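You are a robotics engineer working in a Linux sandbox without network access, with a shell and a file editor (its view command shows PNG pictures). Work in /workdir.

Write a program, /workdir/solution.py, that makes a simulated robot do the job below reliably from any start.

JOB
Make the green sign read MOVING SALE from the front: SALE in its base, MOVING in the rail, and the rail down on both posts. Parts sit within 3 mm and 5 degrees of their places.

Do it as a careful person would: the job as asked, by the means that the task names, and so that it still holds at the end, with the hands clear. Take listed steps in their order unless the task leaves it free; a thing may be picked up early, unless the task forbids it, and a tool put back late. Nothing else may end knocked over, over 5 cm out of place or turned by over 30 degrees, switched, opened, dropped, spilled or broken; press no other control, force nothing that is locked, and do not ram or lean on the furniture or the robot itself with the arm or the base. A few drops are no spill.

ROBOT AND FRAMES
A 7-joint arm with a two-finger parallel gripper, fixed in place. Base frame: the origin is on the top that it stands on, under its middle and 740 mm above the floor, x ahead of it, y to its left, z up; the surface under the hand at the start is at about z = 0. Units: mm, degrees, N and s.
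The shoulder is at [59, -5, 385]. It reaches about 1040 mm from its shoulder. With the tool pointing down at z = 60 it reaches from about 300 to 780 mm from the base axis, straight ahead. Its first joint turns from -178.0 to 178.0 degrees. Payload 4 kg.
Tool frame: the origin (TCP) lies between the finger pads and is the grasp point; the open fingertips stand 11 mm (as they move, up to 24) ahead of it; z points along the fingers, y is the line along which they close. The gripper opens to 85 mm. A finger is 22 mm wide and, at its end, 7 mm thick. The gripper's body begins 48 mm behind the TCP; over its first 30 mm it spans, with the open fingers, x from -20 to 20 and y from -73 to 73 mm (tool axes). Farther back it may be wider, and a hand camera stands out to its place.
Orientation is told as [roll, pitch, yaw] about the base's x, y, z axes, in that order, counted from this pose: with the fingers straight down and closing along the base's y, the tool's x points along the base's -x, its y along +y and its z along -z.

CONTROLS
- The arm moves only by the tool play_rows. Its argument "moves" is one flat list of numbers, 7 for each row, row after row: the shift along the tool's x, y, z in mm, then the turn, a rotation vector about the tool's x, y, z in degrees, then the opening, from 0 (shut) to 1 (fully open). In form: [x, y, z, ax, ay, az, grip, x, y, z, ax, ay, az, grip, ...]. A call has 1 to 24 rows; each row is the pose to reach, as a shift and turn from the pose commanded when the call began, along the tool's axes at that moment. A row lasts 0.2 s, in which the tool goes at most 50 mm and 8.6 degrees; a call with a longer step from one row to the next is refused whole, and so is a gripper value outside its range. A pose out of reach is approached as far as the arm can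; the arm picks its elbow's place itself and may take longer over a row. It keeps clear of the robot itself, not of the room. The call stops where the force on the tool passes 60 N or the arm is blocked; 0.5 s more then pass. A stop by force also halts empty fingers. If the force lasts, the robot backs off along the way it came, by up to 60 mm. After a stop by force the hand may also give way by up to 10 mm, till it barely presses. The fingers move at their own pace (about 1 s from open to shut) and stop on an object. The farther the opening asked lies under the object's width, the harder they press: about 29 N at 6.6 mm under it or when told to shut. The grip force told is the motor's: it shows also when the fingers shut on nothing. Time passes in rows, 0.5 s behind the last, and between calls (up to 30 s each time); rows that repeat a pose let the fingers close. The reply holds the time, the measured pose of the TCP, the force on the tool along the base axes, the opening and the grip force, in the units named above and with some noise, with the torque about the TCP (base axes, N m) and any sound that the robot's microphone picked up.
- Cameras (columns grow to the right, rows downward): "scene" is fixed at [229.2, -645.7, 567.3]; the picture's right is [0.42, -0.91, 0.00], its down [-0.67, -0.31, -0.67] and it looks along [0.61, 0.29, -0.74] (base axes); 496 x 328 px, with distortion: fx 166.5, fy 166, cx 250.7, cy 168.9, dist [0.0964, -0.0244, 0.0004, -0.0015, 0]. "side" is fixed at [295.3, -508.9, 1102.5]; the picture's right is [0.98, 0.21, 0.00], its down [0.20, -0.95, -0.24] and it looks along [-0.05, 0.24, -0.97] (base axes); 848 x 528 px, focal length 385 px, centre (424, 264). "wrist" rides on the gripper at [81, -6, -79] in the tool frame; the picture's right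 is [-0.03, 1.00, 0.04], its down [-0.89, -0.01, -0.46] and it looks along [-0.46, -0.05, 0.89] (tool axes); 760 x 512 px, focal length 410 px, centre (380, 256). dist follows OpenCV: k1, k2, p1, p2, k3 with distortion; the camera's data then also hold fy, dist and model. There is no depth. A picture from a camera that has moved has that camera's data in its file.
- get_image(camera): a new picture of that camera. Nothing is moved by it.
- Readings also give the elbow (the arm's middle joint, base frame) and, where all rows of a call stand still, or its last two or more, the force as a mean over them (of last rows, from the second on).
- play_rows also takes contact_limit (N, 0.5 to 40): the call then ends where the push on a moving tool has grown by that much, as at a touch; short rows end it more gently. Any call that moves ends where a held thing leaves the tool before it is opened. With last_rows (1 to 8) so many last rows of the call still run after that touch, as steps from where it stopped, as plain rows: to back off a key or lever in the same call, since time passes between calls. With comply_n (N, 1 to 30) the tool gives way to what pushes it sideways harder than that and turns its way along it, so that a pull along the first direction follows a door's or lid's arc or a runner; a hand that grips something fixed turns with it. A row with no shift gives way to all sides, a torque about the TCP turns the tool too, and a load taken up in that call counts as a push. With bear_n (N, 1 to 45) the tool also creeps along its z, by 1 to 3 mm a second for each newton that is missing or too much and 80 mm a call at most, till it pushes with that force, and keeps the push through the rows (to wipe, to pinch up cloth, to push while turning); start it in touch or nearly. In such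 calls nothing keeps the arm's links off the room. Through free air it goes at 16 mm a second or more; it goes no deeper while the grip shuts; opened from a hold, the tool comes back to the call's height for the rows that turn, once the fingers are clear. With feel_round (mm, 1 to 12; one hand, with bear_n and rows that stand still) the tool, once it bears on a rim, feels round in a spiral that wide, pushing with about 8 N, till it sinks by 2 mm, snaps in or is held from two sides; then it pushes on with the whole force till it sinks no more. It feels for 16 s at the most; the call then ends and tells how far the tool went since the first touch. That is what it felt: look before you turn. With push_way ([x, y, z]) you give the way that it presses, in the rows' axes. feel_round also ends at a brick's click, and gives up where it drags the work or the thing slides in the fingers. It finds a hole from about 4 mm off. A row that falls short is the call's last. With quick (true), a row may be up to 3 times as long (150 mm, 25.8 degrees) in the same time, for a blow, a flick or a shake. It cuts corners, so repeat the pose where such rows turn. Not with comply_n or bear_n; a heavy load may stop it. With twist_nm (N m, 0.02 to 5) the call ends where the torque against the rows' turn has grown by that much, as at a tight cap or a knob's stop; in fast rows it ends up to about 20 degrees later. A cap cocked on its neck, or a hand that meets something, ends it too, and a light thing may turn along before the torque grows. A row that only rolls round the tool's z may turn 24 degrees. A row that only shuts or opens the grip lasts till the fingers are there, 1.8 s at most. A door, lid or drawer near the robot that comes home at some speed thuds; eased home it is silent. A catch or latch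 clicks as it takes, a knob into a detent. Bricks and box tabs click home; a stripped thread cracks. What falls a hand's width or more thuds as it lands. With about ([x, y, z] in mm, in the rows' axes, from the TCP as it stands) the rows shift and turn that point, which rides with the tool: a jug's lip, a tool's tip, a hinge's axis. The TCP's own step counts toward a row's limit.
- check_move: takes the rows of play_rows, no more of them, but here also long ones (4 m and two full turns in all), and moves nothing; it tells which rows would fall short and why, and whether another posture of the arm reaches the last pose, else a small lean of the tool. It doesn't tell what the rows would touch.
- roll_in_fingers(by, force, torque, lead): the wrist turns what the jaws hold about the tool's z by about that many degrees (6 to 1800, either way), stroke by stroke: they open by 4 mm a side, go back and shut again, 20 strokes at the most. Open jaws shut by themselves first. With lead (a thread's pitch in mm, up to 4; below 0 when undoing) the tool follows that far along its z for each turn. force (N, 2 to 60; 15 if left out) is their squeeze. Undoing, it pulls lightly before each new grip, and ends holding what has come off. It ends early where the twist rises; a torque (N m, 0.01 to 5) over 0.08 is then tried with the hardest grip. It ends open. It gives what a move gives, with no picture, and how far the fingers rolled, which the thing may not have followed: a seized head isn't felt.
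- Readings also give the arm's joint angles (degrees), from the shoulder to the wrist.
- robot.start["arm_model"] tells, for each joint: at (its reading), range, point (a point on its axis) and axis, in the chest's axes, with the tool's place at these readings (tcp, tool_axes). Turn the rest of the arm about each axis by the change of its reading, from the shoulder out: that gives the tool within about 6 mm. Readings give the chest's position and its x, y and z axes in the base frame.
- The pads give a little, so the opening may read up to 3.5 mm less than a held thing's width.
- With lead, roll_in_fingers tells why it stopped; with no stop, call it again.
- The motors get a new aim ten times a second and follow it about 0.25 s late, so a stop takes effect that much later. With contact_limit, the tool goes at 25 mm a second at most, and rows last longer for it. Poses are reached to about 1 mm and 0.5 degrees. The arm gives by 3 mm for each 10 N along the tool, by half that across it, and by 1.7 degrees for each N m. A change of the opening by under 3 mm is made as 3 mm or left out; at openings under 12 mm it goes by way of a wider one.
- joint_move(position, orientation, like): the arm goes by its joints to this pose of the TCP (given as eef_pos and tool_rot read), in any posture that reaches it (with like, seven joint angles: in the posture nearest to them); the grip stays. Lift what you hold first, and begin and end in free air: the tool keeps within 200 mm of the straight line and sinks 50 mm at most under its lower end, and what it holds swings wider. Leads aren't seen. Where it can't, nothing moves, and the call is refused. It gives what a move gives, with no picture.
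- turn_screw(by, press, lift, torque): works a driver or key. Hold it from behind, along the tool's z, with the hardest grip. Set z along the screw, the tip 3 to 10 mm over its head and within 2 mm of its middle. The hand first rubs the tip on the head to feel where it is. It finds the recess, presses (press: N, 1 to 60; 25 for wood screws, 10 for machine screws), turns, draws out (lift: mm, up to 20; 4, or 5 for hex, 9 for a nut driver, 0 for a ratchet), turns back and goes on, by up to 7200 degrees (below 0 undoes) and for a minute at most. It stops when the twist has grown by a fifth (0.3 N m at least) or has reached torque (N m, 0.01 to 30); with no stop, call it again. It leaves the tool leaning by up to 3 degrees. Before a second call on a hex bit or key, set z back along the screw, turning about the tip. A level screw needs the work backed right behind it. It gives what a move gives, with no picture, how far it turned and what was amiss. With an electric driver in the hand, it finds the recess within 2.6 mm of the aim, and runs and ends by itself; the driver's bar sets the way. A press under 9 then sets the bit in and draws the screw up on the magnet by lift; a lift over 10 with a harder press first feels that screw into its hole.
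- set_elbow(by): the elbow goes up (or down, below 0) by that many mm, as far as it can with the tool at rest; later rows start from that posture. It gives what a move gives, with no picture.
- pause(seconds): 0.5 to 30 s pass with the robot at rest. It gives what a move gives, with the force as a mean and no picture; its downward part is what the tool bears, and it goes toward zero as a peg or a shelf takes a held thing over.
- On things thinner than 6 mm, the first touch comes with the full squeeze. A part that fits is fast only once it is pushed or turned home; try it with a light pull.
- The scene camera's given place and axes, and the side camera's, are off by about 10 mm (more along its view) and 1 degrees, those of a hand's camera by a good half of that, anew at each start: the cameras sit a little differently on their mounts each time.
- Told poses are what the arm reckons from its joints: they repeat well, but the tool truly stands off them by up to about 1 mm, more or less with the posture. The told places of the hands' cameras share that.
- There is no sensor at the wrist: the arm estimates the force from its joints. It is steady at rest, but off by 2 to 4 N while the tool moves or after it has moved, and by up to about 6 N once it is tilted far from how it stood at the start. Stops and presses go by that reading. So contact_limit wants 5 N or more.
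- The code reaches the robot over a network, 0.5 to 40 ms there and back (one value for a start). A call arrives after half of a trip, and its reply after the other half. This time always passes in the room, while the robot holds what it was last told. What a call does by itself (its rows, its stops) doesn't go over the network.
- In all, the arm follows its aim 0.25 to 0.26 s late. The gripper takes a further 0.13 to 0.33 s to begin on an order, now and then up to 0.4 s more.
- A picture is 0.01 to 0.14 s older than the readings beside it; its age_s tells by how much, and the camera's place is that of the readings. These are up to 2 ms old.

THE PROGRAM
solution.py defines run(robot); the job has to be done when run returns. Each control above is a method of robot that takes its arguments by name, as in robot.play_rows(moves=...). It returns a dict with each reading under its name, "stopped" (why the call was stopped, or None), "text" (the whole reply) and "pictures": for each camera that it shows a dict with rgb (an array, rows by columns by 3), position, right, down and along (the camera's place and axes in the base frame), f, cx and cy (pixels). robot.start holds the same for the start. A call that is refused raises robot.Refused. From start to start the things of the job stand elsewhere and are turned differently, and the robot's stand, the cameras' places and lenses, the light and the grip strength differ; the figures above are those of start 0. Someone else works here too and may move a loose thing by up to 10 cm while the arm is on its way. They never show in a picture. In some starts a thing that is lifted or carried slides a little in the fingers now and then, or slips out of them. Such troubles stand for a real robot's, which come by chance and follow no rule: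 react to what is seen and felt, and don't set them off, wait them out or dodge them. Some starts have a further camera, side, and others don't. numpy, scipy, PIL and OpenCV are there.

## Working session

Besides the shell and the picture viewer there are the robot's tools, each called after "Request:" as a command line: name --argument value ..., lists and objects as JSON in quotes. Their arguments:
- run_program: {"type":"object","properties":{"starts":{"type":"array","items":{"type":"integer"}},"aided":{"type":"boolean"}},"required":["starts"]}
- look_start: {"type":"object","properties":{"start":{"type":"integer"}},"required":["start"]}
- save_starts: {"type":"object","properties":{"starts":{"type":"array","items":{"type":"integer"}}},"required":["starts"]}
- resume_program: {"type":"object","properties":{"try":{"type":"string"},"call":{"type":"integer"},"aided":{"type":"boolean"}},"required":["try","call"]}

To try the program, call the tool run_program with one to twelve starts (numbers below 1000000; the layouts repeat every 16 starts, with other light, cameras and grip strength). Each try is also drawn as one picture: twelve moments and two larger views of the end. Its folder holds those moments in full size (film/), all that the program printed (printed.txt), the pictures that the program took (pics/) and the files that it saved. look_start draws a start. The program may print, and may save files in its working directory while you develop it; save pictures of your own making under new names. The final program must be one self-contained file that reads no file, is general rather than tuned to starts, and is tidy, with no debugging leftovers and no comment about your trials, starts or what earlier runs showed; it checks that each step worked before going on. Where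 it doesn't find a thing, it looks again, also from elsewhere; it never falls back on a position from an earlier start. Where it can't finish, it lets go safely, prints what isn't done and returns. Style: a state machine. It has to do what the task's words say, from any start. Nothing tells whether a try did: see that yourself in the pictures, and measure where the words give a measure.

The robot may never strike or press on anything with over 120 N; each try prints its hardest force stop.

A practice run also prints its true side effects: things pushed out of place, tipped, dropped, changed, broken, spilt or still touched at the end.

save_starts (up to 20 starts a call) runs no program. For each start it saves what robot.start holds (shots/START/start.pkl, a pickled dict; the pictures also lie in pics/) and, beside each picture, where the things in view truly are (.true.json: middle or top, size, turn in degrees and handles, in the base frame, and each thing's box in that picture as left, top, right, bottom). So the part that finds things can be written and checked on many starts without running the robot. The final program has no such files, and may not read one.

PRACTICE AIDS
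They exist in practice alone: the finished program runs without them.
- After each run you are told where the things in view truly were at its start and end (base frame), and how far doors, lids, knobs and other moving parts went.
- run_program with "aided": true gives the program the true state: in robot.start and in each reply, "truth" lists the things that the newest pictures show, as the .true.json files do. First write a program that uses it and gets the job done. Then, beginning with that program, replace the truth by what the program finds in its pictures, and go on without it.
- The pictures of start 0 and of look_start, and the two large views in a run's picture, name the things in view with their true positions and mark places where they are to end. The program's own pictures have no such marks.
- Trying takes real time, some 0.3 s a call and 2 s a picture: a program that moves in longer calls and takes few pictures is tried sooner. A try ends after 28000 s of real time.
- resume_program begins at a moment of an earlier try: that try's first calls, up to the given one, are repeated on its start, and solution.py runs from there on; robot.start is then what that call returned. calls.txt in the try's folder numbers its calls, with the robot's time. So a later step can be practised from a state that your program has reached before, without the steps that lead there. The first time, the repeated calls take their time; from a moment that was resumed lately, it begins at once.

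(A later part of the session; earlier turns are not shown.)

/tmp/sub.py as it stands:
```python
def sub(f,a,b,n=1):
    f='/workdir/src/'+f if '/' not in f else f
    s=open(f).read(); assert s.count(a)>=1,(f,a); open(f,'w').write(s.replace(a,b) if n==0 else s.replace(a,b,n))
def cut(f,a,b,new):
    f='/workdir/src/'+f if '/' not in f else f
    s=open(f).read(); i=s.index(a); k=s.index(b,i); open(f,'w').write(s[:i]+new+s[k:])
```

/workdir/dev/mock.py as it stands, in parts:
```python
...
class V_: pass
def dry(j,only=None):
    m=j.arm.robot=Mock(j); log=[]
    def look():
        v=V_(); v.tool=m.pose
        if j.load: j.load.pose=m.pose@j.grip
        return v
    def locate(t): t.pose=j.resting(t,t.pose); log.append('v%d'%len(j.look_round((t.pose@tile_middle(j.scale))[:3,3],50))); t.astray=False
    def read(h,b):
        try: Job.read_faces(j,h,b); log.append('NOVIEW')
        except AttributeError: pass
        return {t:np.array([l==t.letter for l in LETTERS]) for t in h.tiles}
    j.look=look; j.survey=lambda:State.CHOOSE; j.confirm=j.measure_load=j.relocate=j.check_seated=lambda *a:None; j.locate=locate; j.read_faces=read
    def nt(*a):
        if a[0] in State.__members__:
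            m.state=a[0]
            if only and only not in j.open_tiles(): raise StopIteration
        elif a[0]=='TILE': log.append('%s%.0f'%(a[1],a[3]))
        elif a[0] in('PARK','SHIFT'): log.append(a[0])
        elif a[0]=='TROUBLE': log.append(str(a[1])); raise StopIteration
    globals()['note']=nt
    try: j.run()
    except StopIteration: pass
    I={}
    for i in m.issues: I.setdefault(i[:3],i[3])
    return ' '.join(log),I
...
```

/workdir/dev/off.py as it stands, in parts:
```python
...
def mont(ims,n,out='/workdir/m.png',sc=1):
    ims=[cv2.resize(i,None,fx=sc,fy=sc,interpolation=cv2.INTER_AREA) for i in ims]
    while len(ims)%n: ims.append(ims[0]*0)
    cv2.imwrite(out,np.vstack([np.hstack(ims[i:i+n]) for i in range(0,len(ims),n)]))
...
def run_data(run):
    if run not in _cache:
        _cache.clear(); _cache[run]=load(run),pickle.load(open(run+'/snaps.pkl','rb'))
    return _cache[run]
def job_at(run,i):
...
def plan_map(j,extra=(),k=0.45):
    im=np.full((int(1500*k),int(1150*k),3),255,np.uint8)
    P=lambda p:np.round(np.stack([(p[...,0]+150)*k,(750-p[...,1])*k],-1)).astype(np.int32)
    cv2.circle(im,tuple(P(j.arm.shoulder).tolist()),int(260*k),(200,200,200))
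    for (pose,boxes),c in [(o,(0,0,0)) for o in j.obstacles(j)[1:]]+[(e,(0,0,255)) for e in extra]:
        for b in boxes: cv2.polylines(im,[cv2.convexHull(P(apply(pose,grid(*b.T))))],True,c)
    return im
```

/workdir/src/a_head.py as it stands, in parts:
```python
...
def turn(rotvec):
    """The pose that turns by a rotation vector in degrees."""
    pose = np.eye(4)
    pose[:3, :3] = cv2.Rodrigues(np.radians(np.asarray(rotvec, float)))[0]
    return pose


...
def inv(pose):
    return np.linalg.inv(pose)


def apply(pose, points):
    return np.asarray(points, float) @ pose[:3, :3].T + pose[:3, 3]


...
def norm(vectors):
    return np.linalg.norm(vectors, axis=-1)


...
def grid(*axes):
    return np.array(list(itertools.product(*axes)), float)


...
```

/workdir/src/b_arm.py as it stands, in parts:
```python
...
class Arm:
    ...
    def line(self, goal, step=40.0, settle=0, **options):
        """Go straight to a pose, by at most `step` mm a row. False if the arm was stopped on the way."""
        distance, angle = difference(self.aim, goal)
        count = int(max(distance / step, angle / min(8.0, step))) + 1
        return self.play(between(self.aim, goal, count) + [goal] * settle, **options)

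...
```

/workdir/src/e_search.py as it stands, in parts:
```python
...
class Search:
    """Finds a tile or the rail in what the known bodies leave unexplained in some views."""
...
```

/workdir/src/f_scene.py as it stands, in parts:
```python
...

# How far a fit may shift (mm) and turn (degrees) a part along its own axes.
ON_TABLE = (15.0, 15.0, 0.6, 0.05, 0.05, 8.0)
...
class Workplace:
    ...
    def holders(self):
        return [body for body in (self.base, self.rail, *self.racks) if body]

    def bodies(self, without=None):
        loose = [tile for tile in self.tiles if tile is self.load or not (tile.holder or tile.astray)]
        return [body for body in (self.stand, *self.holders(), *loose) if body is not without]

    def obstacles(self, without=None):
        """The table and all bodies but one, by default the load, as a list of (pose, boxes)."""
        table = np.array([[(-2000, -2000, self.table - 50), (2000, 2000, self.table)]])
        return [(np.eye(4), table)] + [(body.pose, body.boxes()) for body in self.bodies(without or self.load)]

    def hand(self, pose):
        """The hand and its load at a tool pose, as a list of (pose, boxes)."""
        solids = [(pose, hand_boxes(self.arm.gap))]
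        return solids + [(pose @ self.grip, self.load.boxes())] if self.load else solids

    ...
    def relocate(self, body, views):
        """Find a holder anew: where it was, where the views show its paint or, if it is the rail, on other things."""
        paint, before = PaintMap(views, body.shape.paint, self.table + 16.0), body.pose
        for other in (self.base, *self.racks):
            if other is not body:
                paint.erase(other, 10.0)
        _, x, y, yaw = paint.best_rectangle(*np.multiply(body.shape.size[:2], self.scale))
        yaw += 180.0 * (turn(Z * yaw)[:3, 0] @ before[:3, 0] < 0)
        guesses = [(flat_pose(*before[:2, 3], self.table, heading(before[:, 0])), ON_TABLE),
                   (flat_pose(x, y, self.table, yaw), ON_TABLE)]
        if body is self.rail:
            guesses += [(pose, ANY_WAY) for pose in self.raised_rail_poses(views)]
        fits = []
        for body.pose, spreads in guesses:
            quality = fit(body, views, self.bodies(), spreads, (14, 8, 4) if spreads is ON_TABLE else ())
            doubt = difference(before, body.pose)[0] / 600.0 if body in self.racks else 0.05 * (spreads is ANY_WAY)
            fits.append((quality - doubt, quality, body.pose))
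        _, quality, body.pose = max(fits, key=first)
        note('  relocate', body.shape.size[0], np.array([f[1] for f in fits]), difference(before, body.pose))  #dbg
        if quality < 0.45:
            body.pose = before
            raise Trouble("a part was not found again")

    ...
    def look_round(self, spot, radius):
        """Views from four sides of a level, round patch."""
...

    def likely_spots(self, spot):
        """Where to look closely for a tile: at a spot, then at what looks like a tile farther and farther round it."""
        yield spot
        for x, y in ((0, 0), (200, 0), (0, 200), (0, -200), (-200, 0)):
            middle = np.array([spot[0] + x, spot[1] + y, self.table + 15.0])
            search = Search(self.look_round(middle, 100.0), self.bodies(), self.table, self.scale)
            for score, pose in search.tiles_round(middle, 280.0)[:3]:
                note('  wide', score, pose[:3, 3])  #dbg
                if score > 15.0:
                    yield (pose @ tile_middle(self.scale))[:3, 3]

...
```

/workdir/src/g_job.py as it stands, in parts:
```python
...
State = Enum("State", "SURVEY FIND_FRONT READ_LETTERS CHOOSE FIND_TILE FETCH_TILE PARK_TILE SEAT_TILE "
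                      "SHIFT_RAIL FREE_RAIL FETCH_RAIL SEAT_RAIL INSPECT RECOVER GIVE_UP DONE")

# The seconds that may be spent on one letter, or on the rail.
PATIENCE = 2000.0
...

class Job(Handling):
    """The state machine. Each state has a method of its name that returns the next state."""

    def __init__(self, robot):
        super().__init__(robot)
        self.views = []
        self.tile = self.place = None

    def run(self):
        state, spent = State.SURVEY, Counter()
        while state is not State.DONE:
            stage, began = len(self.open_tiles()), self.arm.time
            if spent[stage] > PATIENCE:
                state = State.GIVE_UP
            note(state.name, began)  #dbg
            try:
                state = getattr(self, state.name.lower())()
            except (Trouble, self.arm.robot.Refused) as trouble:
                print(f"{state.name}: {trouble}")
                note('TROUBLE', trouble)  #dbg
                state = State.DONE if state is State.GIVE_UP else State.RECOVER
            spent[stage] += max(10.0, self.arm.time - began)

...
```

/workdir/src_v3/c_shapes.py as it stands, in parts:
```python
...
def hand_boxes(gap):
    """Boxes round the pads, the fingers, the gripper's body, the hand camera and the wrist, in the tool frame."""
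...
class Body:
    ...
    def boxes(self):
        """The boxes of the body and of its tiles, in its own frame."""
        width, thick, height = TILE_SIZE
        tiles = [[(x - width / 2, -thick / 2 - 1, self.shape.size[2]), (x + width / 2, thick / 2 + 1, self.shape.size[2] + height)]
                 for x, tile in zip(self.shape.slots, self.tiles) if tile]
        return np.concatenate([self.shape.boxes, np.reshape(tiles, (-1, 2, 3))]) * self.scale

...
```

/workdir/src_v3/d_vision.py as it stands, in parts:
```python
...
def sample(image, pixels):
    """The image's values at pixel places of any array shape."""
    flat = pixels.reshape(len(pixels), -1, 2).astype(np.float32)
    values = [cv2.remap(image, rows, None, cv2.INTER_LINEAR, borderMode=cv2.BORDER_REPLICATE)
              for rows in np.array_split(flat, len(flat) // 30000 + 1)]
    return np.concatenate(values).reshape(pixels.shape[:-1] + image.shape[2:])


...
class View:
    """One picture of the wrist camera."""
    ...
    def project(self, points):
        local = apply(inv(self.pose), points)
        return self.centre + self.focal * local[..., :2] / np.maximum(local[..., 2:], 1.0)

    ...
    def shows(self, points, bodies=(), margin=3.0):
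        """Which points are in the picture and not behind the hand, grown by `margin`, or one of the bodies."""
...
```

```bash
cd /workdir && for s in 54 57 56 55; do echo == $s; sed -n '/DROP/,$p' runs/021_start$s/notes.txt | grep -v "relocate 1\|relocate 430\|CHOOSE" | sed 's/np.float64//g' | cut -c1-130 | head -$([ $s -lt 55 -o $s = 57 ] && echo 16 || echo 48); done
```

```text
== 54
312 DROP 1 104.315
313       >> heard: thud
314 TROUBLE test drop
314 RECOVER 522.3
337   relocate 420.0 [0.43 0.42 0.69 0.77 0.66 0.29 0.24 0.28 0.21] ((31.916099222919033), (3.120167984849754))
337   astray G True 0.373
337 FIND_TILE 556.9
353   close 4 77.944 0.723 [237.85   0.85   1.  ] [-0.02  1.   -0.02]
353   letter G S 0.0 0.0
353 FETCH_TILE 604.4
353 PARK [ 435.26 -315.17    0.12] [-0.  1.  0.] [-37.92  83.2    0.    38.86  -1.2   92.92  -1.77]
353 TILE G 73.559 12.121 [ 35.05  62.96   0.   128.31  33.31  25.07 -10.78] lean 35.0
360   picked 0.62 [ 2.96 -0.25  0.02] [ 0.07 -0.   -0.04] y 24.39 73.6
362 PARK_TILE 633.8
367   load [0. 2. 0.] 73.6
369   set down [ 0.13 -0.13 -0.39] [2.8 0.6 4.3] True
== 57
314 DROP 0 116.16
315       >> heard: thud
316 TROUBLE test drop
316 RECOVER 524.5
339   relocate 420.0 [0.54 0.77 0.68 0.77 0.72 0.37 0.36 0.2  0.14] ((25.406469664797612), (0.4299363100392742))
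339 INSPECT 557.6
342   refit 430.0 0.83 0.83 [ 0.01  0.31 -0.19] [-0.   -0.    0.04]
342   read [('S', 0.96), ('A', 0.97), ('L', 0.95), ('E', 0.91)]
346   refit 420.0 0.77 0.77 [ 0.37  0.01 -0.2 ] [0.01 0.   0.07]
346   read [('M', 0.93), ('O', 0.92), ('V', 0.95), ('I', 0.98), ('N', 0.94), ('G', 0.91)]
346 FETCH_RAIL 583.5
346 SHIFT_RAIL 583.5
346 FREE_RAIL 583.5
346 TROUBLE the rail cannot be gripped
346 RECOVER 583.5
365   relocate 420.0 [0.7  0.7  0.58 0.7  0.61 0.31 0.31 0.29 0.17] ((0.43311559545749156), (0.05854982974104439))
== 56
282 DROP 0 123.618
283       >> heard: thud
284 TROUBLE test drop
284 RECOVER 472.9
307   relocate 420.0 [0.34 0.77 0.64 0.76 0.66 0.35 0.24 0.22 0.23] ((32.01684183780427), (0.7779953890842274))
307 INSPECT 505.1
310   refit 430.0 0.84 0.83 [-0.38  0.62  0.03] [-0.   -0.    0.01]
310   read [('S', 0.97), ('A', 0.98), ('L', 0.98), ('E', 0.96)]
312   refit 420.0 0.78 0.78 [-0.22  0.57 -0.27] [ 0.01 -0.01  0.05]
312   read [('M', 0.98), ('O', 0.97), ('V', 0.98), ('I', 0.99), ('N', 0.97), ('G', 0.97)]
312 FETCH_RAIL 526.6
315   refit 420.0 0.90 0.90 [0.36 0.26 0.09] [-0.   -0.   -0.13]
320   picked 0.83 [ 0.73  0.13 -0.01] [0.26 0.   0.02] y 0.1 32.8
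324   refit 430.0 1.00 1.00 [ 0.35 -0.18 -0.01] [-0.    0.   -0.07]
325 SEAT_RAIL 543.1
327   lower 0 0 [ 0.73  0.09 -0.14] [ 1.12 -0.72  4.7 ] False
330 INSPECT 554.1
335   refit 430.0 0.60 0.28 [-0.13 -0.15 -0.06] [-0.   -0.    0.06]
335   read [('S', 0.97), ('A', 0.98), ('L', 0.98), ('E', 0.96)]
337   refit 420.0 0.71 0.71 [ 0.02 -0.46 -0.13] [ 0.   -0.01  0.19]
337   read [('M', 0.98), ('O', 0.97), ('V', 0.98), ('I', 0.99), ('N', 0.97), ('S', 0.0)]
352   close 4 10.597 0.4 [ 404.32 -117.76   14.85] [-0.06 -0.47  0.88]
352   close 4 9.696 0.159 [331.37  13.67  18.15] [ 0.13 -0.99 -0.08]
352   close 4 9.453 0.351 [369.71 -33.09 117.27] [ 0.06 -0.26  0.96]
352   close 4 7.759 0.22 [ 430.18 -109.83   12.83] [-0.14  0.93  0.33]
367   wide 16.888 [116.09 -17.33   9.01]
382   close 3 12.882 0.284 [112.88   2.22  10.44] [ 0.16 -0.37  0.91]
382   close 3 12.542 0.288 [114.4  -12.17  15.3 ] [ 0.7  -0.39  0.59]
382   close 3 9.2 0.393 [ 94.34 -14.71   9.84] [-0.34 -0.94 -0.  ]
382   close 3 8.548 0.489 [93.3  11.32  5.22] [-0.33  0.94  0.11]
382   wide 16.478 [135.19 -10.92  27.01]
395   close 3 12.582 0.237 [116.43  -5.29  16.58] [ 0.38 -0.41  0.83]
395   close 3 10.463 0.421 [113.26  16.41  10.9 ] [-0.67 -0.31  0.68]
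395   close 3 10.318 0.144 [128.13  -7.27  44.08] [ 0.62 -0.41  0.67]
395   close 3 10.255 0.531 [ 94.31 -14.13   8.1 ] [-0.38 -0.92  0.13]
395   wide 16.172 [119.48  -8.6   11.56]
407   close 3 10.839 0.317 [112.88  -7.06   9.16] [ 0.23 -0.32  0.92]
407   close 3 8.84 0.379 [112.15 -10.27   7.98] [-0.14 -0.32  0.94]
407   close 3 7.949 0.129 [ 90.14 -28.71  10.62] [-0.35 -0.93 -0.04]
407   close 3 7.686 0.439 [116.29 -14.21  19.49] [ 0.95 -0.29  0.14]
422   wide 20.993 [ 252.84 -191.74   18.85]
439   close 4 16.667 0.277 [ 255.73 -184.57   15.3 ] [-0.4   0.41  0.82]
439   close 4 15.226 0.269 [ 241.23 -198.24   11.56] [ 0.28 -0.41  0.87]
439   close 4 13.749 0.184 [ 277.5  -157.1     8.91] [-0.17  0.45  0.88]
439   close 4 13.448 0.184 [ 284.43 -152.03   13.65] [0.34 0.41 0.85]
439   wide 12.216 [ 792.46 -198.81   13.42]
439   wide 11.229 [ 800.84 -130.9    21.99]
456   wide 27.789 [601.41 344.4   19.79]
== 55
311 DROP 1 108.858
312       >> heard: thud
313 TROUBLE test drop
313 RECOVER 510.4
336   relocate 420.0 [0.28 0.27 0.45 0.47 0.46 0.44 0.34 0.33 0.3 ] ((130.4054985108415), (15.152273069080355))
336   astray O True 0.516
336   astray V True 0.372
336 FIND_TILE 544.6
349   close 4 18.551 0.178 [486.45  31.56  22.51] [-0.9   0.06  0.43]
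349   close 4 18.45 0.181 [491.12  38.52  21.81] [-0.78  0.06  0.62]
349   close 4 17.578 0.273 [491.72  44.97  45.49] [-1.    0.08 -0.04]
349   close 4 17.413 0.0 [476.34  29.83  11.32] [ 0.31 -0.95 -0.07]
363   wide 49.03 [476.12 241.43  22.58]
379   close 4 60.153 0.952 [517.24 202.54  47.64] [ 0.03 -0.91 -0.4 ]
379   letter O S 0.0 0.0
379 FIND_TILE 684.2
393   close 4 27.334 0.973 [407.57  77.96  41.47] [-0.01  0.95 -0.32]
393   letter V I 0.99 0.249
393 FIND_TILE 732.6
407   close 4 18.676 0.0 [543.98  78.91  11.82] [ 0.46 -0.89 -0.02]
407   close 4 17.759 0.0 [507.92  33.67   6.79] [ 0.1  -0.99  0.  ]
407   close 4 16.122 0.0 [502.35  25.57   6.82] [ 0.1  -1.   -0.02]
407   close 4 15.896 0.095 [488.48  35.66  41.13] [0.92 0.15 0.35]
421   wide 36.406 [333.21  -7.56  38.76]
438   close 4 64.671 0.87 [291.23  33.58  20.91] [-0.03 -0.95  0.31]
438   letter V G 0.965 0.409
438 FIND_TILE 883.4
452   close 4 18.48 0.0 [ 361.61 -112.98    5.38] [ 0.25 -0.97  0.07]
452   close 4 18.127 0.131 [ 367.65 -114.      7.41] [ 0.07 -0.41  0.91]
452   close 4 17.051 0.144 [ 328.96 -148.24   23.73] [ 0.96  0.29 -0.06]
452   close 4 16.729 0.204 [ 367.43 -113.82    9.06] [ 0.22 -0.43  0.87]
466   wide 27.654 [329.33  73.66  24.8 ]
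482   close 4 43.778 0.935 [328.25  75.03  21.41] [0.03 0.95 0.31]
482   letter V N 0.97 0.453
482 FIND_TILE 1039.7
496   close 4 19.412 0.0 [452.81   1.27   7.13] [-0.2  -0.98  0.05]
496   close 4 17.326 0.025 [376.74 -94.81   4.48] [-0.11 -0.99  0.04]
496   close 4 16.642 0.342 [435.96 -33.77  26.87] [0.99 0.15 0.05]
496   close 4 16.43 0.013 [ 361.85 -113.38    8.93] [ 0.45 -0.88  0.17]
510   wide 20.137 [401.91 158.66  21.84]
525   close 4 55.152 0.83 [444.74 120.53  43.39] [ 0.04 -0.94 -0.34]
525   letter V A 0.921 0.103
525 FIND_TILE 1188.6
539   close 4 41.309 0.964 [480.84 161.97  45.78] [ 0.02 -0.92 -0.38]
539   letter V O 0.969 0.409
539 FIND_TILE 1235.8
554   close 4 52.127 0.904 [476.61 240.79  22.23] [-0.03 -0.9   0.43]
554   letter V M 0.973 0.52
```

View /workdir/runs/021_start56/film.png

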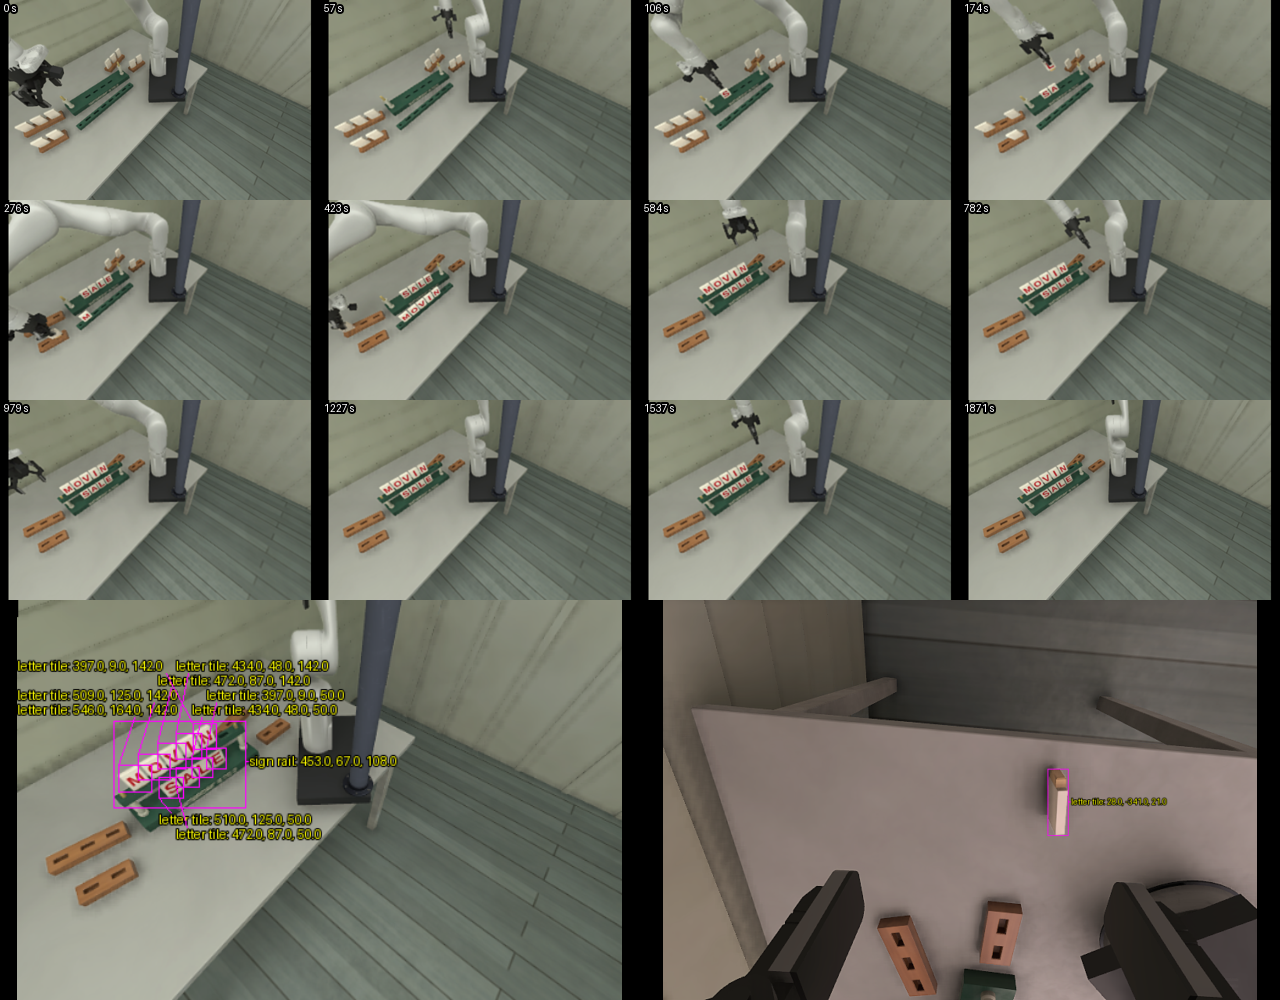

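```bash
cd /workdir && python3 - <<'E'
exec(open('dev/off.py').read())
run='runs/021_start56'; L,S=run_data(run)
for i in range(310,338):
    n,kw,r=L[i]
    if n=='get_image':
        print(i,'img',[t['centre'] for t in r['truth'] if t['name']=='letter tile'][-2:])
    else: print(i,n,r['time_s'],r['eef_pos'],r['tool_rot'],r['force'],r['finger_gap'],np.round(r['joint angles']),[l for l in r['text'].split('\n') if 'heard' in l])
mont([L[i][2]['pictures']['wrist']['rgb'][:,:,::-1].copy() for i in (312,315,320,324)],2,sc=0.7)
E
sed -n '/ 70 N/{x;p;x;p;q};h' runs/021_start55/notes.txt | cut -c1-200
```

```text
310 img [[344.0, 96.0, 42.0], [308.0, 56.0, 42.0]]
311 play_rows 526.6 [366.8, 194.0, 211.4] [-7.7, -12.8, -33.2] [-1.4, -1.2, 0.7] 85.3 [ 29.  29. -21. 115.  32.  48.  74.] []
312 img [[344.0, 96.0, 42.0], [308.0, 56.0, 42.0]]
313 joint_move 530.0 [397.0, 157.5, 182.0] [0.0, -0.1, -131.0] [-2.5, -0.9, 1.2] 85.3 [ 23.  28.  -2. 118.   2.  33.  22.] []
314 play_rows 531.1 [397.0, 157.3, 105.0] [0.0, -0.1, -130.8] [-0.8, -1.3, 1.0] 85.3 [ 24.  39.  -2. 121.   3.  20.  22.] []
315 img [[344.0, 96.0, 42.0], [308.0, 56.0, 42.0]]
316 play_rows 532.9 [397.0, 157.3, 105.0] [0.0, -0.1, -130.8] [-1.0, -1.2, 0.9] 48.2 [ 24.  39.  -2. 121.   3.  20.  22.] []
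317 play_rows 533.6 [395.8, 156.4, 67.9] [0.0, -0.1, -131.4] [-1.3, 0.1, 1.6] 48.2 [ 24.  45.  -1. 122.   3.  14.  21.] []
318 play_rows 535.7 [396.7, 156.8, 30.1] [0.0, 0.0, -131.4] [-0.1, -1.2, 2.0] 48.2 [ 24.  51.  -0. 121.   3.   8.  21.] []
319 play_rows 537.4 [396.4, 156.9, 30.1] [0.0, 0.0, -131.2] [-0.1, -0.8, 3.2] 32.8 [ 24.  51.  -1. 121.   3.   8.  21.] []
320 img [[344.0, 96.0, 42.0], [308.0, 56.0, 42.0]]
321 play_rows 538.8 [397.0, 156.9, 44.5] [0.0, 0.0, -131.2] [-0.3, 0.0, -4.1] 32.8 [ 24.  48.  -1. 121.   3.  10.  21.] []
322 play_rows 540.4 [396.3, 157.5, 189.2] [0.0, 0.0, -131.2] [-0.6, -1.2, -3.0] 32.8 [ 24.  28.  -1. 118.   1.  34.  23.] []
323 play_rows 541.5 [408.3, 139.1, 189.6] [0.1, -0.1, -131.6] [-3.3, -0.9, -0.6] 32.8 [ 21.  28.  -1. 117.   1.  35.  26.] []
324 img [[355.0, 79.0, 201.0], [30.0, -344.0, 31.0]]
325 play_rows 543.1 [453.2, 67.5, 189.3] [0.0, -0.2, -134.1] [-2.2, -0.3, -1.2] 32.8 [  9.  30.  -1. 113.   1.  37.  36.] []
326 play_rows 544.0 [453.1, 67.6, 182.1] [-0.4, 0.1, -134.1] [-1.3, -1.0, -0.6] 32.8 [  8.  31.  -1. 113.   0.  36.  36.] []
327 play_rows 548.9 [453.0, 67.1, 130.4] [-0.3, -0.1, -134.1] [-1.3, -0.3, 4.7] 32.8 [  9.  37.  -1. 115.   1.  28.  36.] []
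328 play_rows 550.9 [452.9, 67.2, 130.5] [-0.3, -0.1, -134.1] [-0.3, 0.0, 1.4] 47.9 [  9.  37.  -1. 115.   1.  28.  36.] []
329 play_rows 552.2 [453.5, 67.3, 203.2] [-0.2, 0.0, -134.1] [-0.6, -0.4, -1.1] 47.9 [  8.  28.  -2. 112.   1.  40.  36.] []
330 play_rows 554.1 [453.5, 67.3, 203.1] [-0.2, 0.0, -134.1] [-0.6, -0.4, -1.0] 85.3 [  8.  28.  -2. 112.   1.  40.  36.] []
331 play_rows 554.9 [453.2, 67.0, 223.7] [-0.2, 0.0, -134.1] [-0.2, -1.5, -1.2] 85.3 [  8.  26.  -2. 111.   1.  43.  36.] []
332 joint_move 560.0 [400.8, 109.3, 226.4] [15.8, 4.7, 178.1] [-0.5, -0.6, -0.3] 85.3 [ 32.  25.   1. 116.  22.  46. -50.] []
333 joint_move 565.0 [369.4, 141.4, 229.0] [2.2, 33.6, 131.1] [-2.1, 0.4, 1.4] 85.3 [  55.   27.    2.  123.   43.   49. -137.] []
334 play_rows 566.4 [369.1, 141.9, 119.3] [2.3, 33.6, 131.2] [-1.1, -0.2, 1.9] 85.3 [  59.   44.    8.  126.   56.   33. -156.] []
335 img [[397.0, 9.0, 142.0], [28.0, -341.0, 21.0]]
336 play_rows 568.1 [333.9, 176.3, 262.0] [2.2, 33.6, 131.1] [-1.1, -0.5, -0.7] 85.3 [  60.   24.   -2.  120.   37.   58. -137.] []
337 img [[397.0, 9.0, 142.0], [28.0, -341.0, 21.0]]
634   wide 18.801 [ 855.84 -117.09   13.24]
635       >> stops so far: 1, the hardest at 70 N | stopped: the force on the tool passed its limit at 70 N (the readings are from after the stop); the commanded pose is now the measured one
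```

View /workdir/m.png

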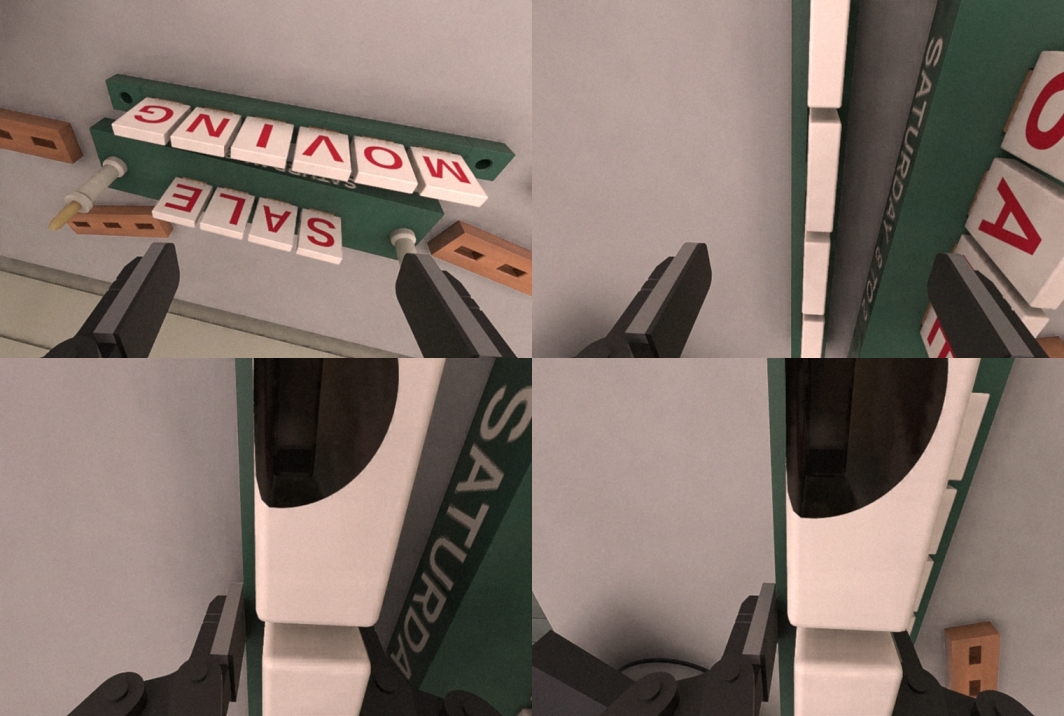

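```bash
cd /workdir && grep " load \[" runs/021_start56/notes.txt | tr '\n' ' '; python3 - <<'E'
exec(open('dev/off.py').read())
run='runs/021_start56'; L,S=run_data(run)
print()
for i in (280,281,312,315,320,324,337):
    if L[i][0]=='get_image': print(i,[(t['centre'],t['yaw'],t['tilt']) for t in L[i][2]['truth'] if t['name']=='sign rail'],[(t['centre'][2],t['tilt']) for t in L[i][2]['truth'] if t['name']=='letter tile'][-6:])
for i in (319,321,322,323,325): print(L[i][2]['wrist_torque'],[l for l in L[i][2]['text'].split('\n')][10:])
run='runs/021_start55'; L,S=run_data(run)
for i in range(631,640):
    n,kw,r=L[i]
    if n!='get_image': print(i,n,np.round(kw.get('position',0)),np.round(kw.get('orientation',0)),np.round(kw.get('like',0)),'->',r['eef_pos'],r['tool_rot'],r['force'],np.round(r['joint angles']),r['elbow'])
I=[i for i in S if i<=635][-4:]
mont([L[i][2]['pictures']['wrist']['rgb'][:,:,::-1].copy() for i in I],2,sc=0.6)
E
```

```text
57   load [0. 0. 0.] 11.5 79   load [0. 0. 0.] 11.5 102   load [0. 0. 0.] 11.5 125   load [0. 0. 0.] 11.5 147   load [0. 0. 0.] 11.5 170   load [0. 0. 0.] 11.5 193   load [0. 0. 0.] 11.5 216   load [0. 0. 0.] 11.5 237   load [0. 0. 0.] 11.5 260   load [0. 0. 0.] 11.5 
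280 [([385.0, 177.0, 8.0], -130.0, 0)] [(42.0, 0), (42.0, 0), (42.0, 0), (42.0, 0), (42.0, 0), (42.0, 0)]
312 [([397.0, 157.0, 8.0], -131.0, 0)] [(42.0, 0), (42.0, 0), (42.0, 0), (42.0, 0), (42.0, 0), (42.0, 0)]
315 [([397.0, 157.0, 8.0], -131.0, 0)] [(42.0, 0), (42.0, 0), (42.0, 0), (42.0, 0), (42.0, 0), (42.0, 0)]
320 [([397.0, 157.0, 8.0], -131.0, 0)] [(42.0, 0), (42.0, 0), (42.0, 0), (42.0, 0), (42.0, 0), (42.0, 0)]
324 [([408.0, 139.0, 167.0], -132.0, 0)] [(202.0, 0), (202.0, 0), (202.0, 0), (201.0, 0), (201.0, 0), (31.0, 90)]
337 [([453.0, 67.0, 108.0], -134.0, 0)] [(142.0, 0), (142.0, 0), (142.0, 0), (142.0, 0), (142.0, 0), (21.0, 90)]
[0.1, 0.13, 0.02] ["joints allow a turn about the tool's z of: [270.0, -220.0]", 'chest position: [-0.1, 0.1, 384.8]', 'chest axes: [[1.0, 0.0, 0.0], [0.0, 1.0, 0.0], [0.0, 0.0, 1.0]]']
[-0.12, -0.23, 0.01] ['chest position: [-0.1, 0.1, 384.8]', 'chest axes: [[1.0, 0.0, 0.0], [0.0, 1.0, 0.0], [0.0, 0.0, 1.0]]']
[0.03, -0.03, 0.19] ['chest position: [-0.1, 0.1, 384.8]', 'chest axes: [[1.0, 0.0, 0.0], [0.0, 1.0, 0.0], [0.0, 0.0, 1.0]]']
[0.19, -0.59, 0.0] ['chest position: [-0.1, 0.1, 384.8]', 'chest axes: [[1.0, 0.0, 0.0], [0.0, 1.0, 0.0], [0.0, 0.0, 1.0]]']
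[-0.04, -0.41, -0.07] ['chest position: [-0.1, 0.1, 384.8]', 'chest axes: [[1.0, 0.0, 0.0], [0.0, 1.0, 0.0], [0.0, 0.0, 1.0]]']
632 joint_move [810.  62. 228.] [ -15.   15. -172.] [ -2.  64.   0.  37. -19.  69.  17.] -> [809.6, 61.9, 227.9] [-15.2, 14.9, -172.1] [-0.1, 1.3, -0.3] [ -3.  64.  -1.  37. -18.  69.  17.] [436.2, -23.9, 573.0]
633 play_rows 0 0 0 -> [809.5, 61.7, 227.9] [-15.2, 14.9, -172.1] [-0.2, 1.5, -0.3] [ -3.  63.  -1.  37. -18.  69.  17.] [436.2, -23.9, 573.0]
635 joint_move [904. -88. 199.] [ 17.  30. 174.] [  1.  71.   0.  30.  25.  54. -22.] -> [880.7, -60.6, 187.0] [18.8, 30.6, 173.5] [-5.2, 5.0, 2.3] [  6.  68.   6.  42.  26.  48. -31.] [448.0, 37.9, 544.0]
636 play_rows 0 0 0 -> [878.6, -60.8, 191.2] [18.1, 28.4, 173.2] [-2.6, 4.8, -5.2] [  5.  68.   4.  38.  25.  52. -28.] [450.1, 31.2, 540.0]
637 joint_move [311. 433. 480.] [  -0.   37. -120.] [ 60.   1.   0. 103.  -0.  39.  -0.] -> [311.0, 433.2, 480.3] [0.4, 37.0, -120.1] [0.1, -1.7, 0.6] [ 58.   1.  -2. 103.   1.  39.  -1.] [70.0, 6.1, 805.0]
638 play_rows 0 0 0 -> [310.8, 433.1, 480.1] [0.3, 36.9, -120.2] [0.0, -1.7, 0.6] [ 58.   1.  -2. 103.   1.  39.  -1.] [70.0, 6.1, 805.0]
```

View /workdir/m.png

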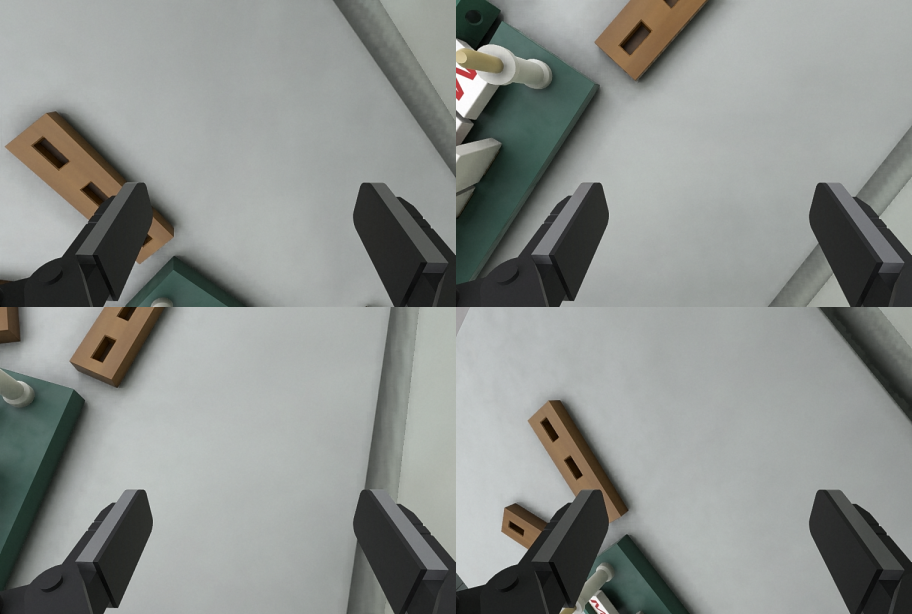

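```bash
cd /workdir && cat > /tmp/t32.py <<'E'
exec(open('dev/off.py').read())
runs={}
for r in sorted(glob.glob('runs/01[89]_*')+['runs/021_start53']): runs[int(r.split('start')[1])%16]=r
ims=[]; C=5.0
xs,ys=np.arange(-950,950,C),np.arange(700,-600,-C)
for k in sorted(runs):
    run=runs[k]; L,S=run_data(run); I=sorted(S); j,v=job_at(run,I[12])
    P=apply(j.base.pose,grid(ys,xs,[0])[:,[1,0,2]]); tot=np.zeros((len(P),3)); n=np.zeros(len(P))
    for i in I[:12]:
        v=View(j.eye,L[i][2]['pictures']['wrist'],85); s=v.shows(P)*(1 if i in I[:6] else .01)
        tot+=s[:,None]*sample(v.image,v.project(P).reshape(len(ys),-1,2)).reshape(-1,3); n+=s
    im=(tot/np.maximum(n,1e-6)[:,None]).reshape(len(ys),-1,3)[:,:,::-1].astype(np.uint8).copy()
    px=lambda p:np.round(np.stack([(p[...,0]-xs[0])/C,(ys[0]-p[...,1])/C],-1)).astype(np.int32)
    H=[]; corners=np.concatenate([grid(*b.T) for b in hand_boxes(85)])
    for nme,kw,r in L[1:]:
        if isinstance(r,dict) and 'eef_pos' in r: j.arm.reading=r; H.append(apply(inv(j.base.pose)@j.arm.pose,corners))
    H=np.concatenate(H); cv2.polylines(im,[cv2.convexHull(px(H))],True,(0,0,255))
    sh=apply(inv(j.base.pose),j.arm.shoulder); cv2.circle(im,tuple(px(sh).tolist()),3,(0,255,255),-1)
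    cv2.line(im,(0,int(300/C)),(1000,int(300/C)),(255,0,0))
    feet=apply(inv(j.base.pose),np.concatenate([apply(b.pose,grid(*b.boxes()[0].T)) for b in j.holders()]))
    cv2.putText(im,str(k),(5,250),0,.6,(0,255,255)); ims.append(im)
    print(k,'shoulder',sh[:2].round(),'hand',H.min(0)[:2].round(),H.max(0)[:2].round(),'feet',feet.min(0)[:2].round(),feet.max(0)[:2].round())
mont(ims,4)
E
python3 /tmp/t32.py
```

```text
0 shoulder [-298. -301.] hand [-821. -427.] [486. 306.] feet [-472. -181.] [417. 174.]
1 shoulder [ 214. -284.] hand [-459. -598.] [550. 382.] feet [-400. -204.] [454. 173.]
2 shoulder [ 290. -295.] hand [-434. -549.] [612. 302.] feet [-357. -215.] [470. 195.]
3 shoulder [ 130. -291.] hand [-498. -555.] [569. 362.] feet [-430. -167.] [395. 187.]
4 shoulder [-215. -277.] hand [-502. -570.] [541. 336.] feet [-373. -150.] [487. 183.]
5 shoulder [ 281. -288.] hand [-488. -633.] [619. 298.] feet [-452. -239.] [431. 136.]
6 shoulder [ 199. -284.] hand [-478. -571.] [557. 291.] feet [-405. -169.] [489. 205.]
7 shoulder [ 296. -249.] hand [-456. -483.] [611. 305.] feet [-444. -189.] [386. 193.]
8 shoulder [ 322. -234.] hand [-490. -519.] [619. 344.] feet [-435. -156.] [387. 207.]
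9 shoulder [ 104. -275.] hand [-472. -543.] [577. 329.] feet [-431. -195.] [474.  98.]
10 shoulder [-309. -277.] hand [-653. -670.] [549. 349.] feet [-455. -249.] [455. 204.]
11 shoulder [ 306. -248.] hand [-492. -365.] [831. 312.] feet [-447. -243.] [469. 206.]
12 shoulder [-313. -289.] hand [-566. -585.] [480. 288.] feet [-417. -190.] [483. 160.]
13 shoulder [ 266. -242.] hand [-488. -291.] [772. 405.] feet [-427. -172.] [456. 182.]
14 shoulder [ 164. -235.] hand [-530. -382.] [678. 435.] feet [-456. -165.] [481. 177.]
15 shoulder [ 279. -261.] hand [-500. -427.] [812. 359.] feet [-441. -196.] [431. 192.]
```

View /workdir/m.png

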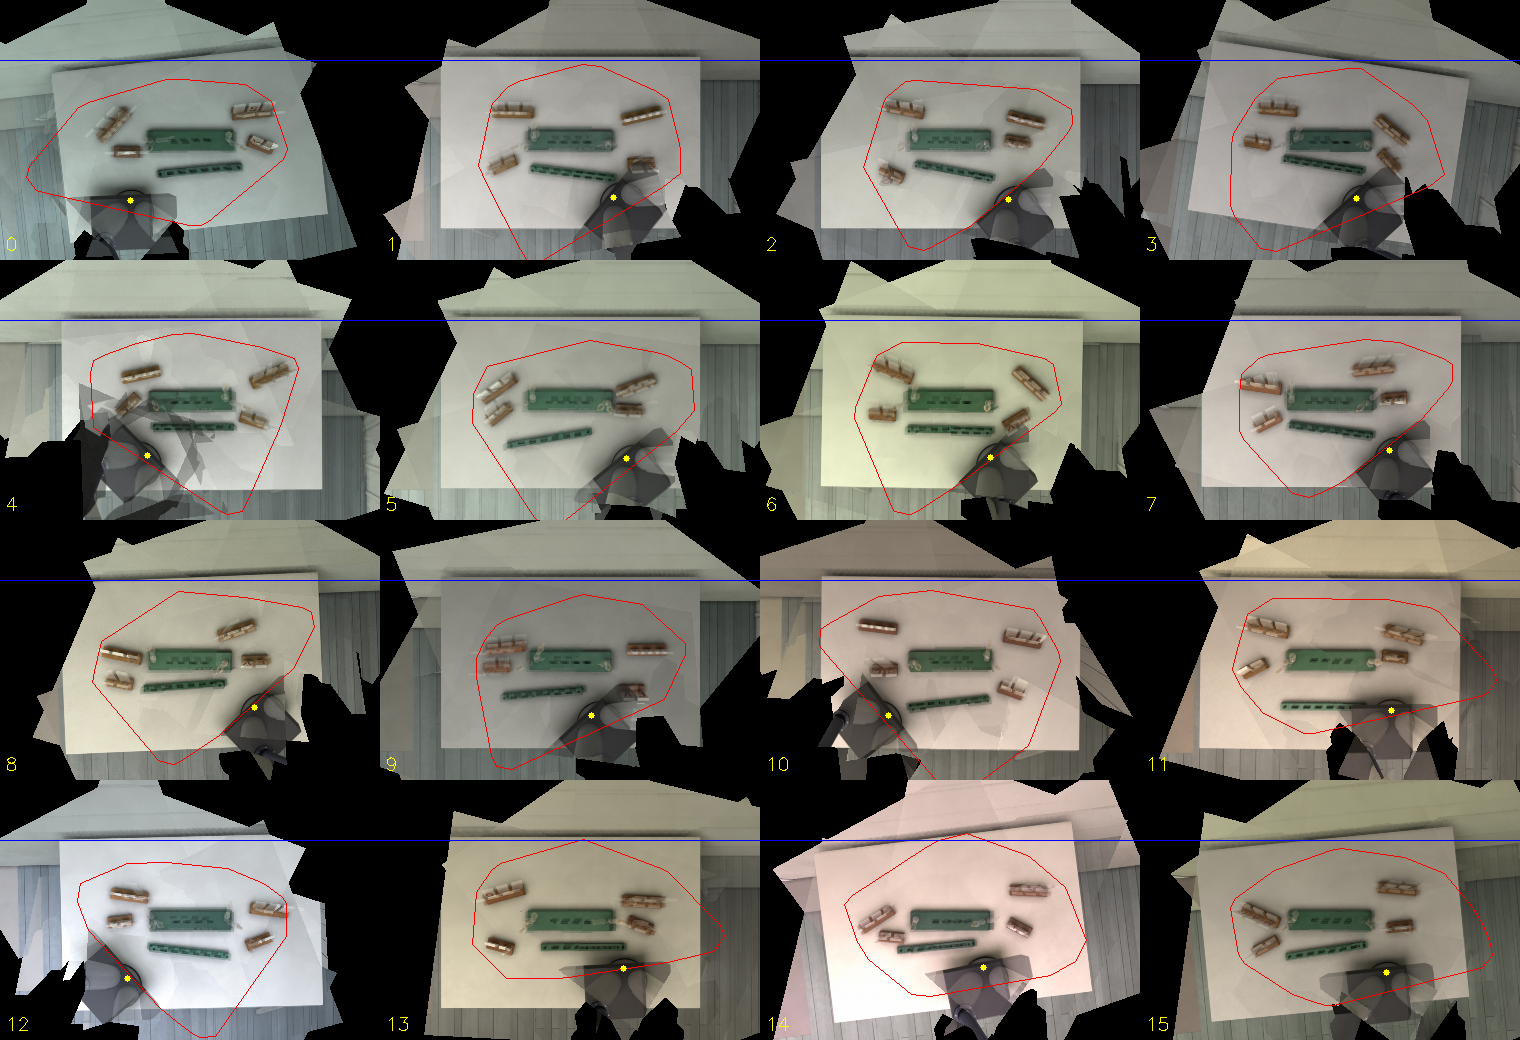

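```bash
cd /workdir && python3 - <<'E'
import re,glob
for L in ('430.0','420.0','198.0','132.0'):
    v=[]
    for f in glob.glob('runs/01[789]_*/notes.txt')+glob.glob('runs/02*/notes.txt'):
        for l in open(f):
            if 'relocate '+L in l: v.append(max(map(float,re.search(r'\[(.*?)\]',l).group(1).split())))
    print(L,len(v),sorted(v)[:4] if L!='420.0' else sorted(v)[15:45])
exec(open('/tmp/sub.py').read())
f='f_scene.py'
sub(f,'''# How far a fit may shift''','''# The hand keeps out of this zone behind the sign, where the table may end at a wall.
BACKDROP = np.array([[(-1500, 410, 0), (1500, 1500, 1500)]], float)

# How far a fit may shift''')
cut(f,'    def obstacles(self, without=None):','    def hand(self, pose):','''    def obstacles(self, without=None):
        """The table, the backdrop and all bodies but one, by default the load, as a list of (pose, boxes)."""
        solids = [(np.eye(4), np.array([[(-2000, -2000, self.table - 50), (2000, 2000, self.table)]]))]
        if self.base:
            away = 180.0 * (apply(inv(self.base.pose), self.arm.shoulder)[1] > 0)
            solids += [(self.base.pose @ turn(Z * (away + slant)), BACKDROP) for slant in (-8.0, 8.0)]
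        return solids + [(body.pose, body.boxes()) for body in self.bodies(without or self.load)]

''')
cut(f,'    def likely_spots(','            search = Search(self.look_round(middle','''    def likely_spots(self, spot):
        """Where to look closely for a tile: at a spot, then at what looks like a tile round it, then all over the table."""
        yield spot
        patches = apply(self.base.pose, grid([-450, -150, 150, 450], [-200, 160], [0]))
        for x, y, _ in sorted([spot, *patches], key=lambda patch: norm(patch - spot)):
            middle = np.array([x, y, self.table + 15.0])
''')
sub(f,'''        if quality < 0.45:
            body.pose = before''','''        if quality < 0.58:
            body.pose = before''')
f='g_job.py'
cut(f,'# The seconds that may be spent','class Job(','''# The seconds that may be spent on one letter or on the rail, and how many more a step that goes wrong counts for.
PATIENCE, SETBACK = 3600.0, 250.0
PATIENCE = 2400.0  #dbg


''')
sub(f,'''                state = State.DONE if state is State.GIVE_UP else State.RECOVER
            spent[stage] += max(10.0, self.arm.time - began)''','''                spent[stage] += SETBACK
                state = State.DONE if state is State.GIVE_UP else State.RECOVER
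            spent[stage] += self.arm.time - began''')
sub('/workdir/dev/mock.py',"for i in m.issues: I.setdefault(i[:3],i[3])","for i in m.issues: I[i[:3]]=min(i[3],I.get(i[:3],99)) if i[2]!='joint' else i[3]")
E
time python3 dev/mock.py $(cat dev/layouts.txt) runs/021_start53 2>&1 | grep -v "^The sign"
```

```text
430.0 68 [0.7, 0.71, 0.71, 0.71]
420.0 68 [0.4, 0.4, 0.42, 0.42, 0.42, 0.43, 0.43, 0.43, 0.44, 0.44, 0.47, 0.52, 0.52, 0.53, 0.54, 0.7, 0.7, 0.72, 0.73, 0.73, 0.74, 0.74, 0.76, 0.76, 0.77, 0.77, 0.77, 0.77, 0.78, 0.78]
198.0 86 [0.54, 0.63, 0.65, 0.68]
132.0 86 [0.74, 0.77, 0.79, 0.83]
016_start32 S1 A0 L3 E1 M1 O4 V0 I2 N0 G0 {}
016_start35 S0 A0 L1 E4 SHIFT M0 O0 PARK V4 v4 V0 I1 N1 G2 {('SHIFT_RAIL', 'rows', 'hand'): -5}
/016_start1 S0 A0 L0 E2 SHIFT M0 O0 PARK V3 v4 V0 I1 N1 G2 {('SHIFT_RAIL', 'rows', 'hand'): -5}
/016_start4 S1 A0 L4 E0 SHIFT M2 PARK O1 v4 O1 V1 I2 N0 G0 {('FETCH_TILE', 'jm', 'hand'): -7, ('SHIFT_RAIL', 'rows', 'hand'): -5}
016_start34 S0 A0 L0 E2 SHIFT M0 O1 V2 I1 N1 G2 {('SHIFT_RAIL', 'rows', 'hand'): -5}
014_start22 S0 A0 L0 E1 SHIFT M1 O1 V3 I1 N1 G2 {('SHIFT_RAIL', 'rows', 'hand'): -5}
016_start37 S0 A1 L0 E3 M0 O0 V4 I0 N1 G2 {}
015_start23 S0 A0 L0 E2 SHIFT M1 O0 V3 I1 N1 G3 {('SHIFT_RAIL', 'rows', 'hand'): -5}
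/014_start9 S0 A1 L2 E2 SHIFT M0 O0 V2 I1 N1 G2 {('SHIFT_RAIL', 'rows', 'hand'): -5}
015_start24 S0 A0 L0 E3 M1 O1 V5 I0 N1 G2 {}
014_start12 S1 A0 L2 E0 M2 O2 V1 I3 N0 G0 {}
016_start10 S1 A0 PARK L6 v4 L0 E0 SHIFT M3 PARK O4 v4 O1 V1 PARK I2 v4 I0 N0 G0 {('SHIFT_RAIL', 'rows', 'hand'): -5}
014_start11 S0 A1 L1 E3 SHIFT M0 O0 V4 I0 N0 G2 {('SHIFT_RAIL', 'rows', 'hand'): -5}
016_start13 S1 A0 L0 E4 SHIFT M0 O1 PARK V4 v4 V0 I1 N1 PARK G1 v4 G2 {('SHIFT_RAIL', 'rows', 'hand'): -5}
016_start30 S0 A1 L1 E5 SHIFT M0 O1 V3 I0 N1 G2 {('SHIFT_RAIL', 'rows', 'hand'): -5}
016_start15 S0 A0 L0 E2 SHIFT M1 O0 V3 I1 N1 PARK G1 v4 G2 {('SHIFT_RAIL', 'rows', 'hand'): -5}
021_start53 S0 A1 L0 E3 M0 O0 V4 I0 N1 G2 {}
015_start26 S1 A0 PARK L6 v4 L0 E0 SHIFT M3 PARK O4 v4 O1 V1 PARK I2 v4 I0 N0 G0 {('SHIFT_RAIL', 'rows', 'hand'): -5}
015_start17 S0 A0 L0 E2 SHIFT M0 O0 PARK V3 v4 V0 I1 N1 G2 {('SHIFT_RAIL', 'rows', 'hand'): -5}
real	0m57.410s
user	1m37.061s
sys	0m2.022s
```

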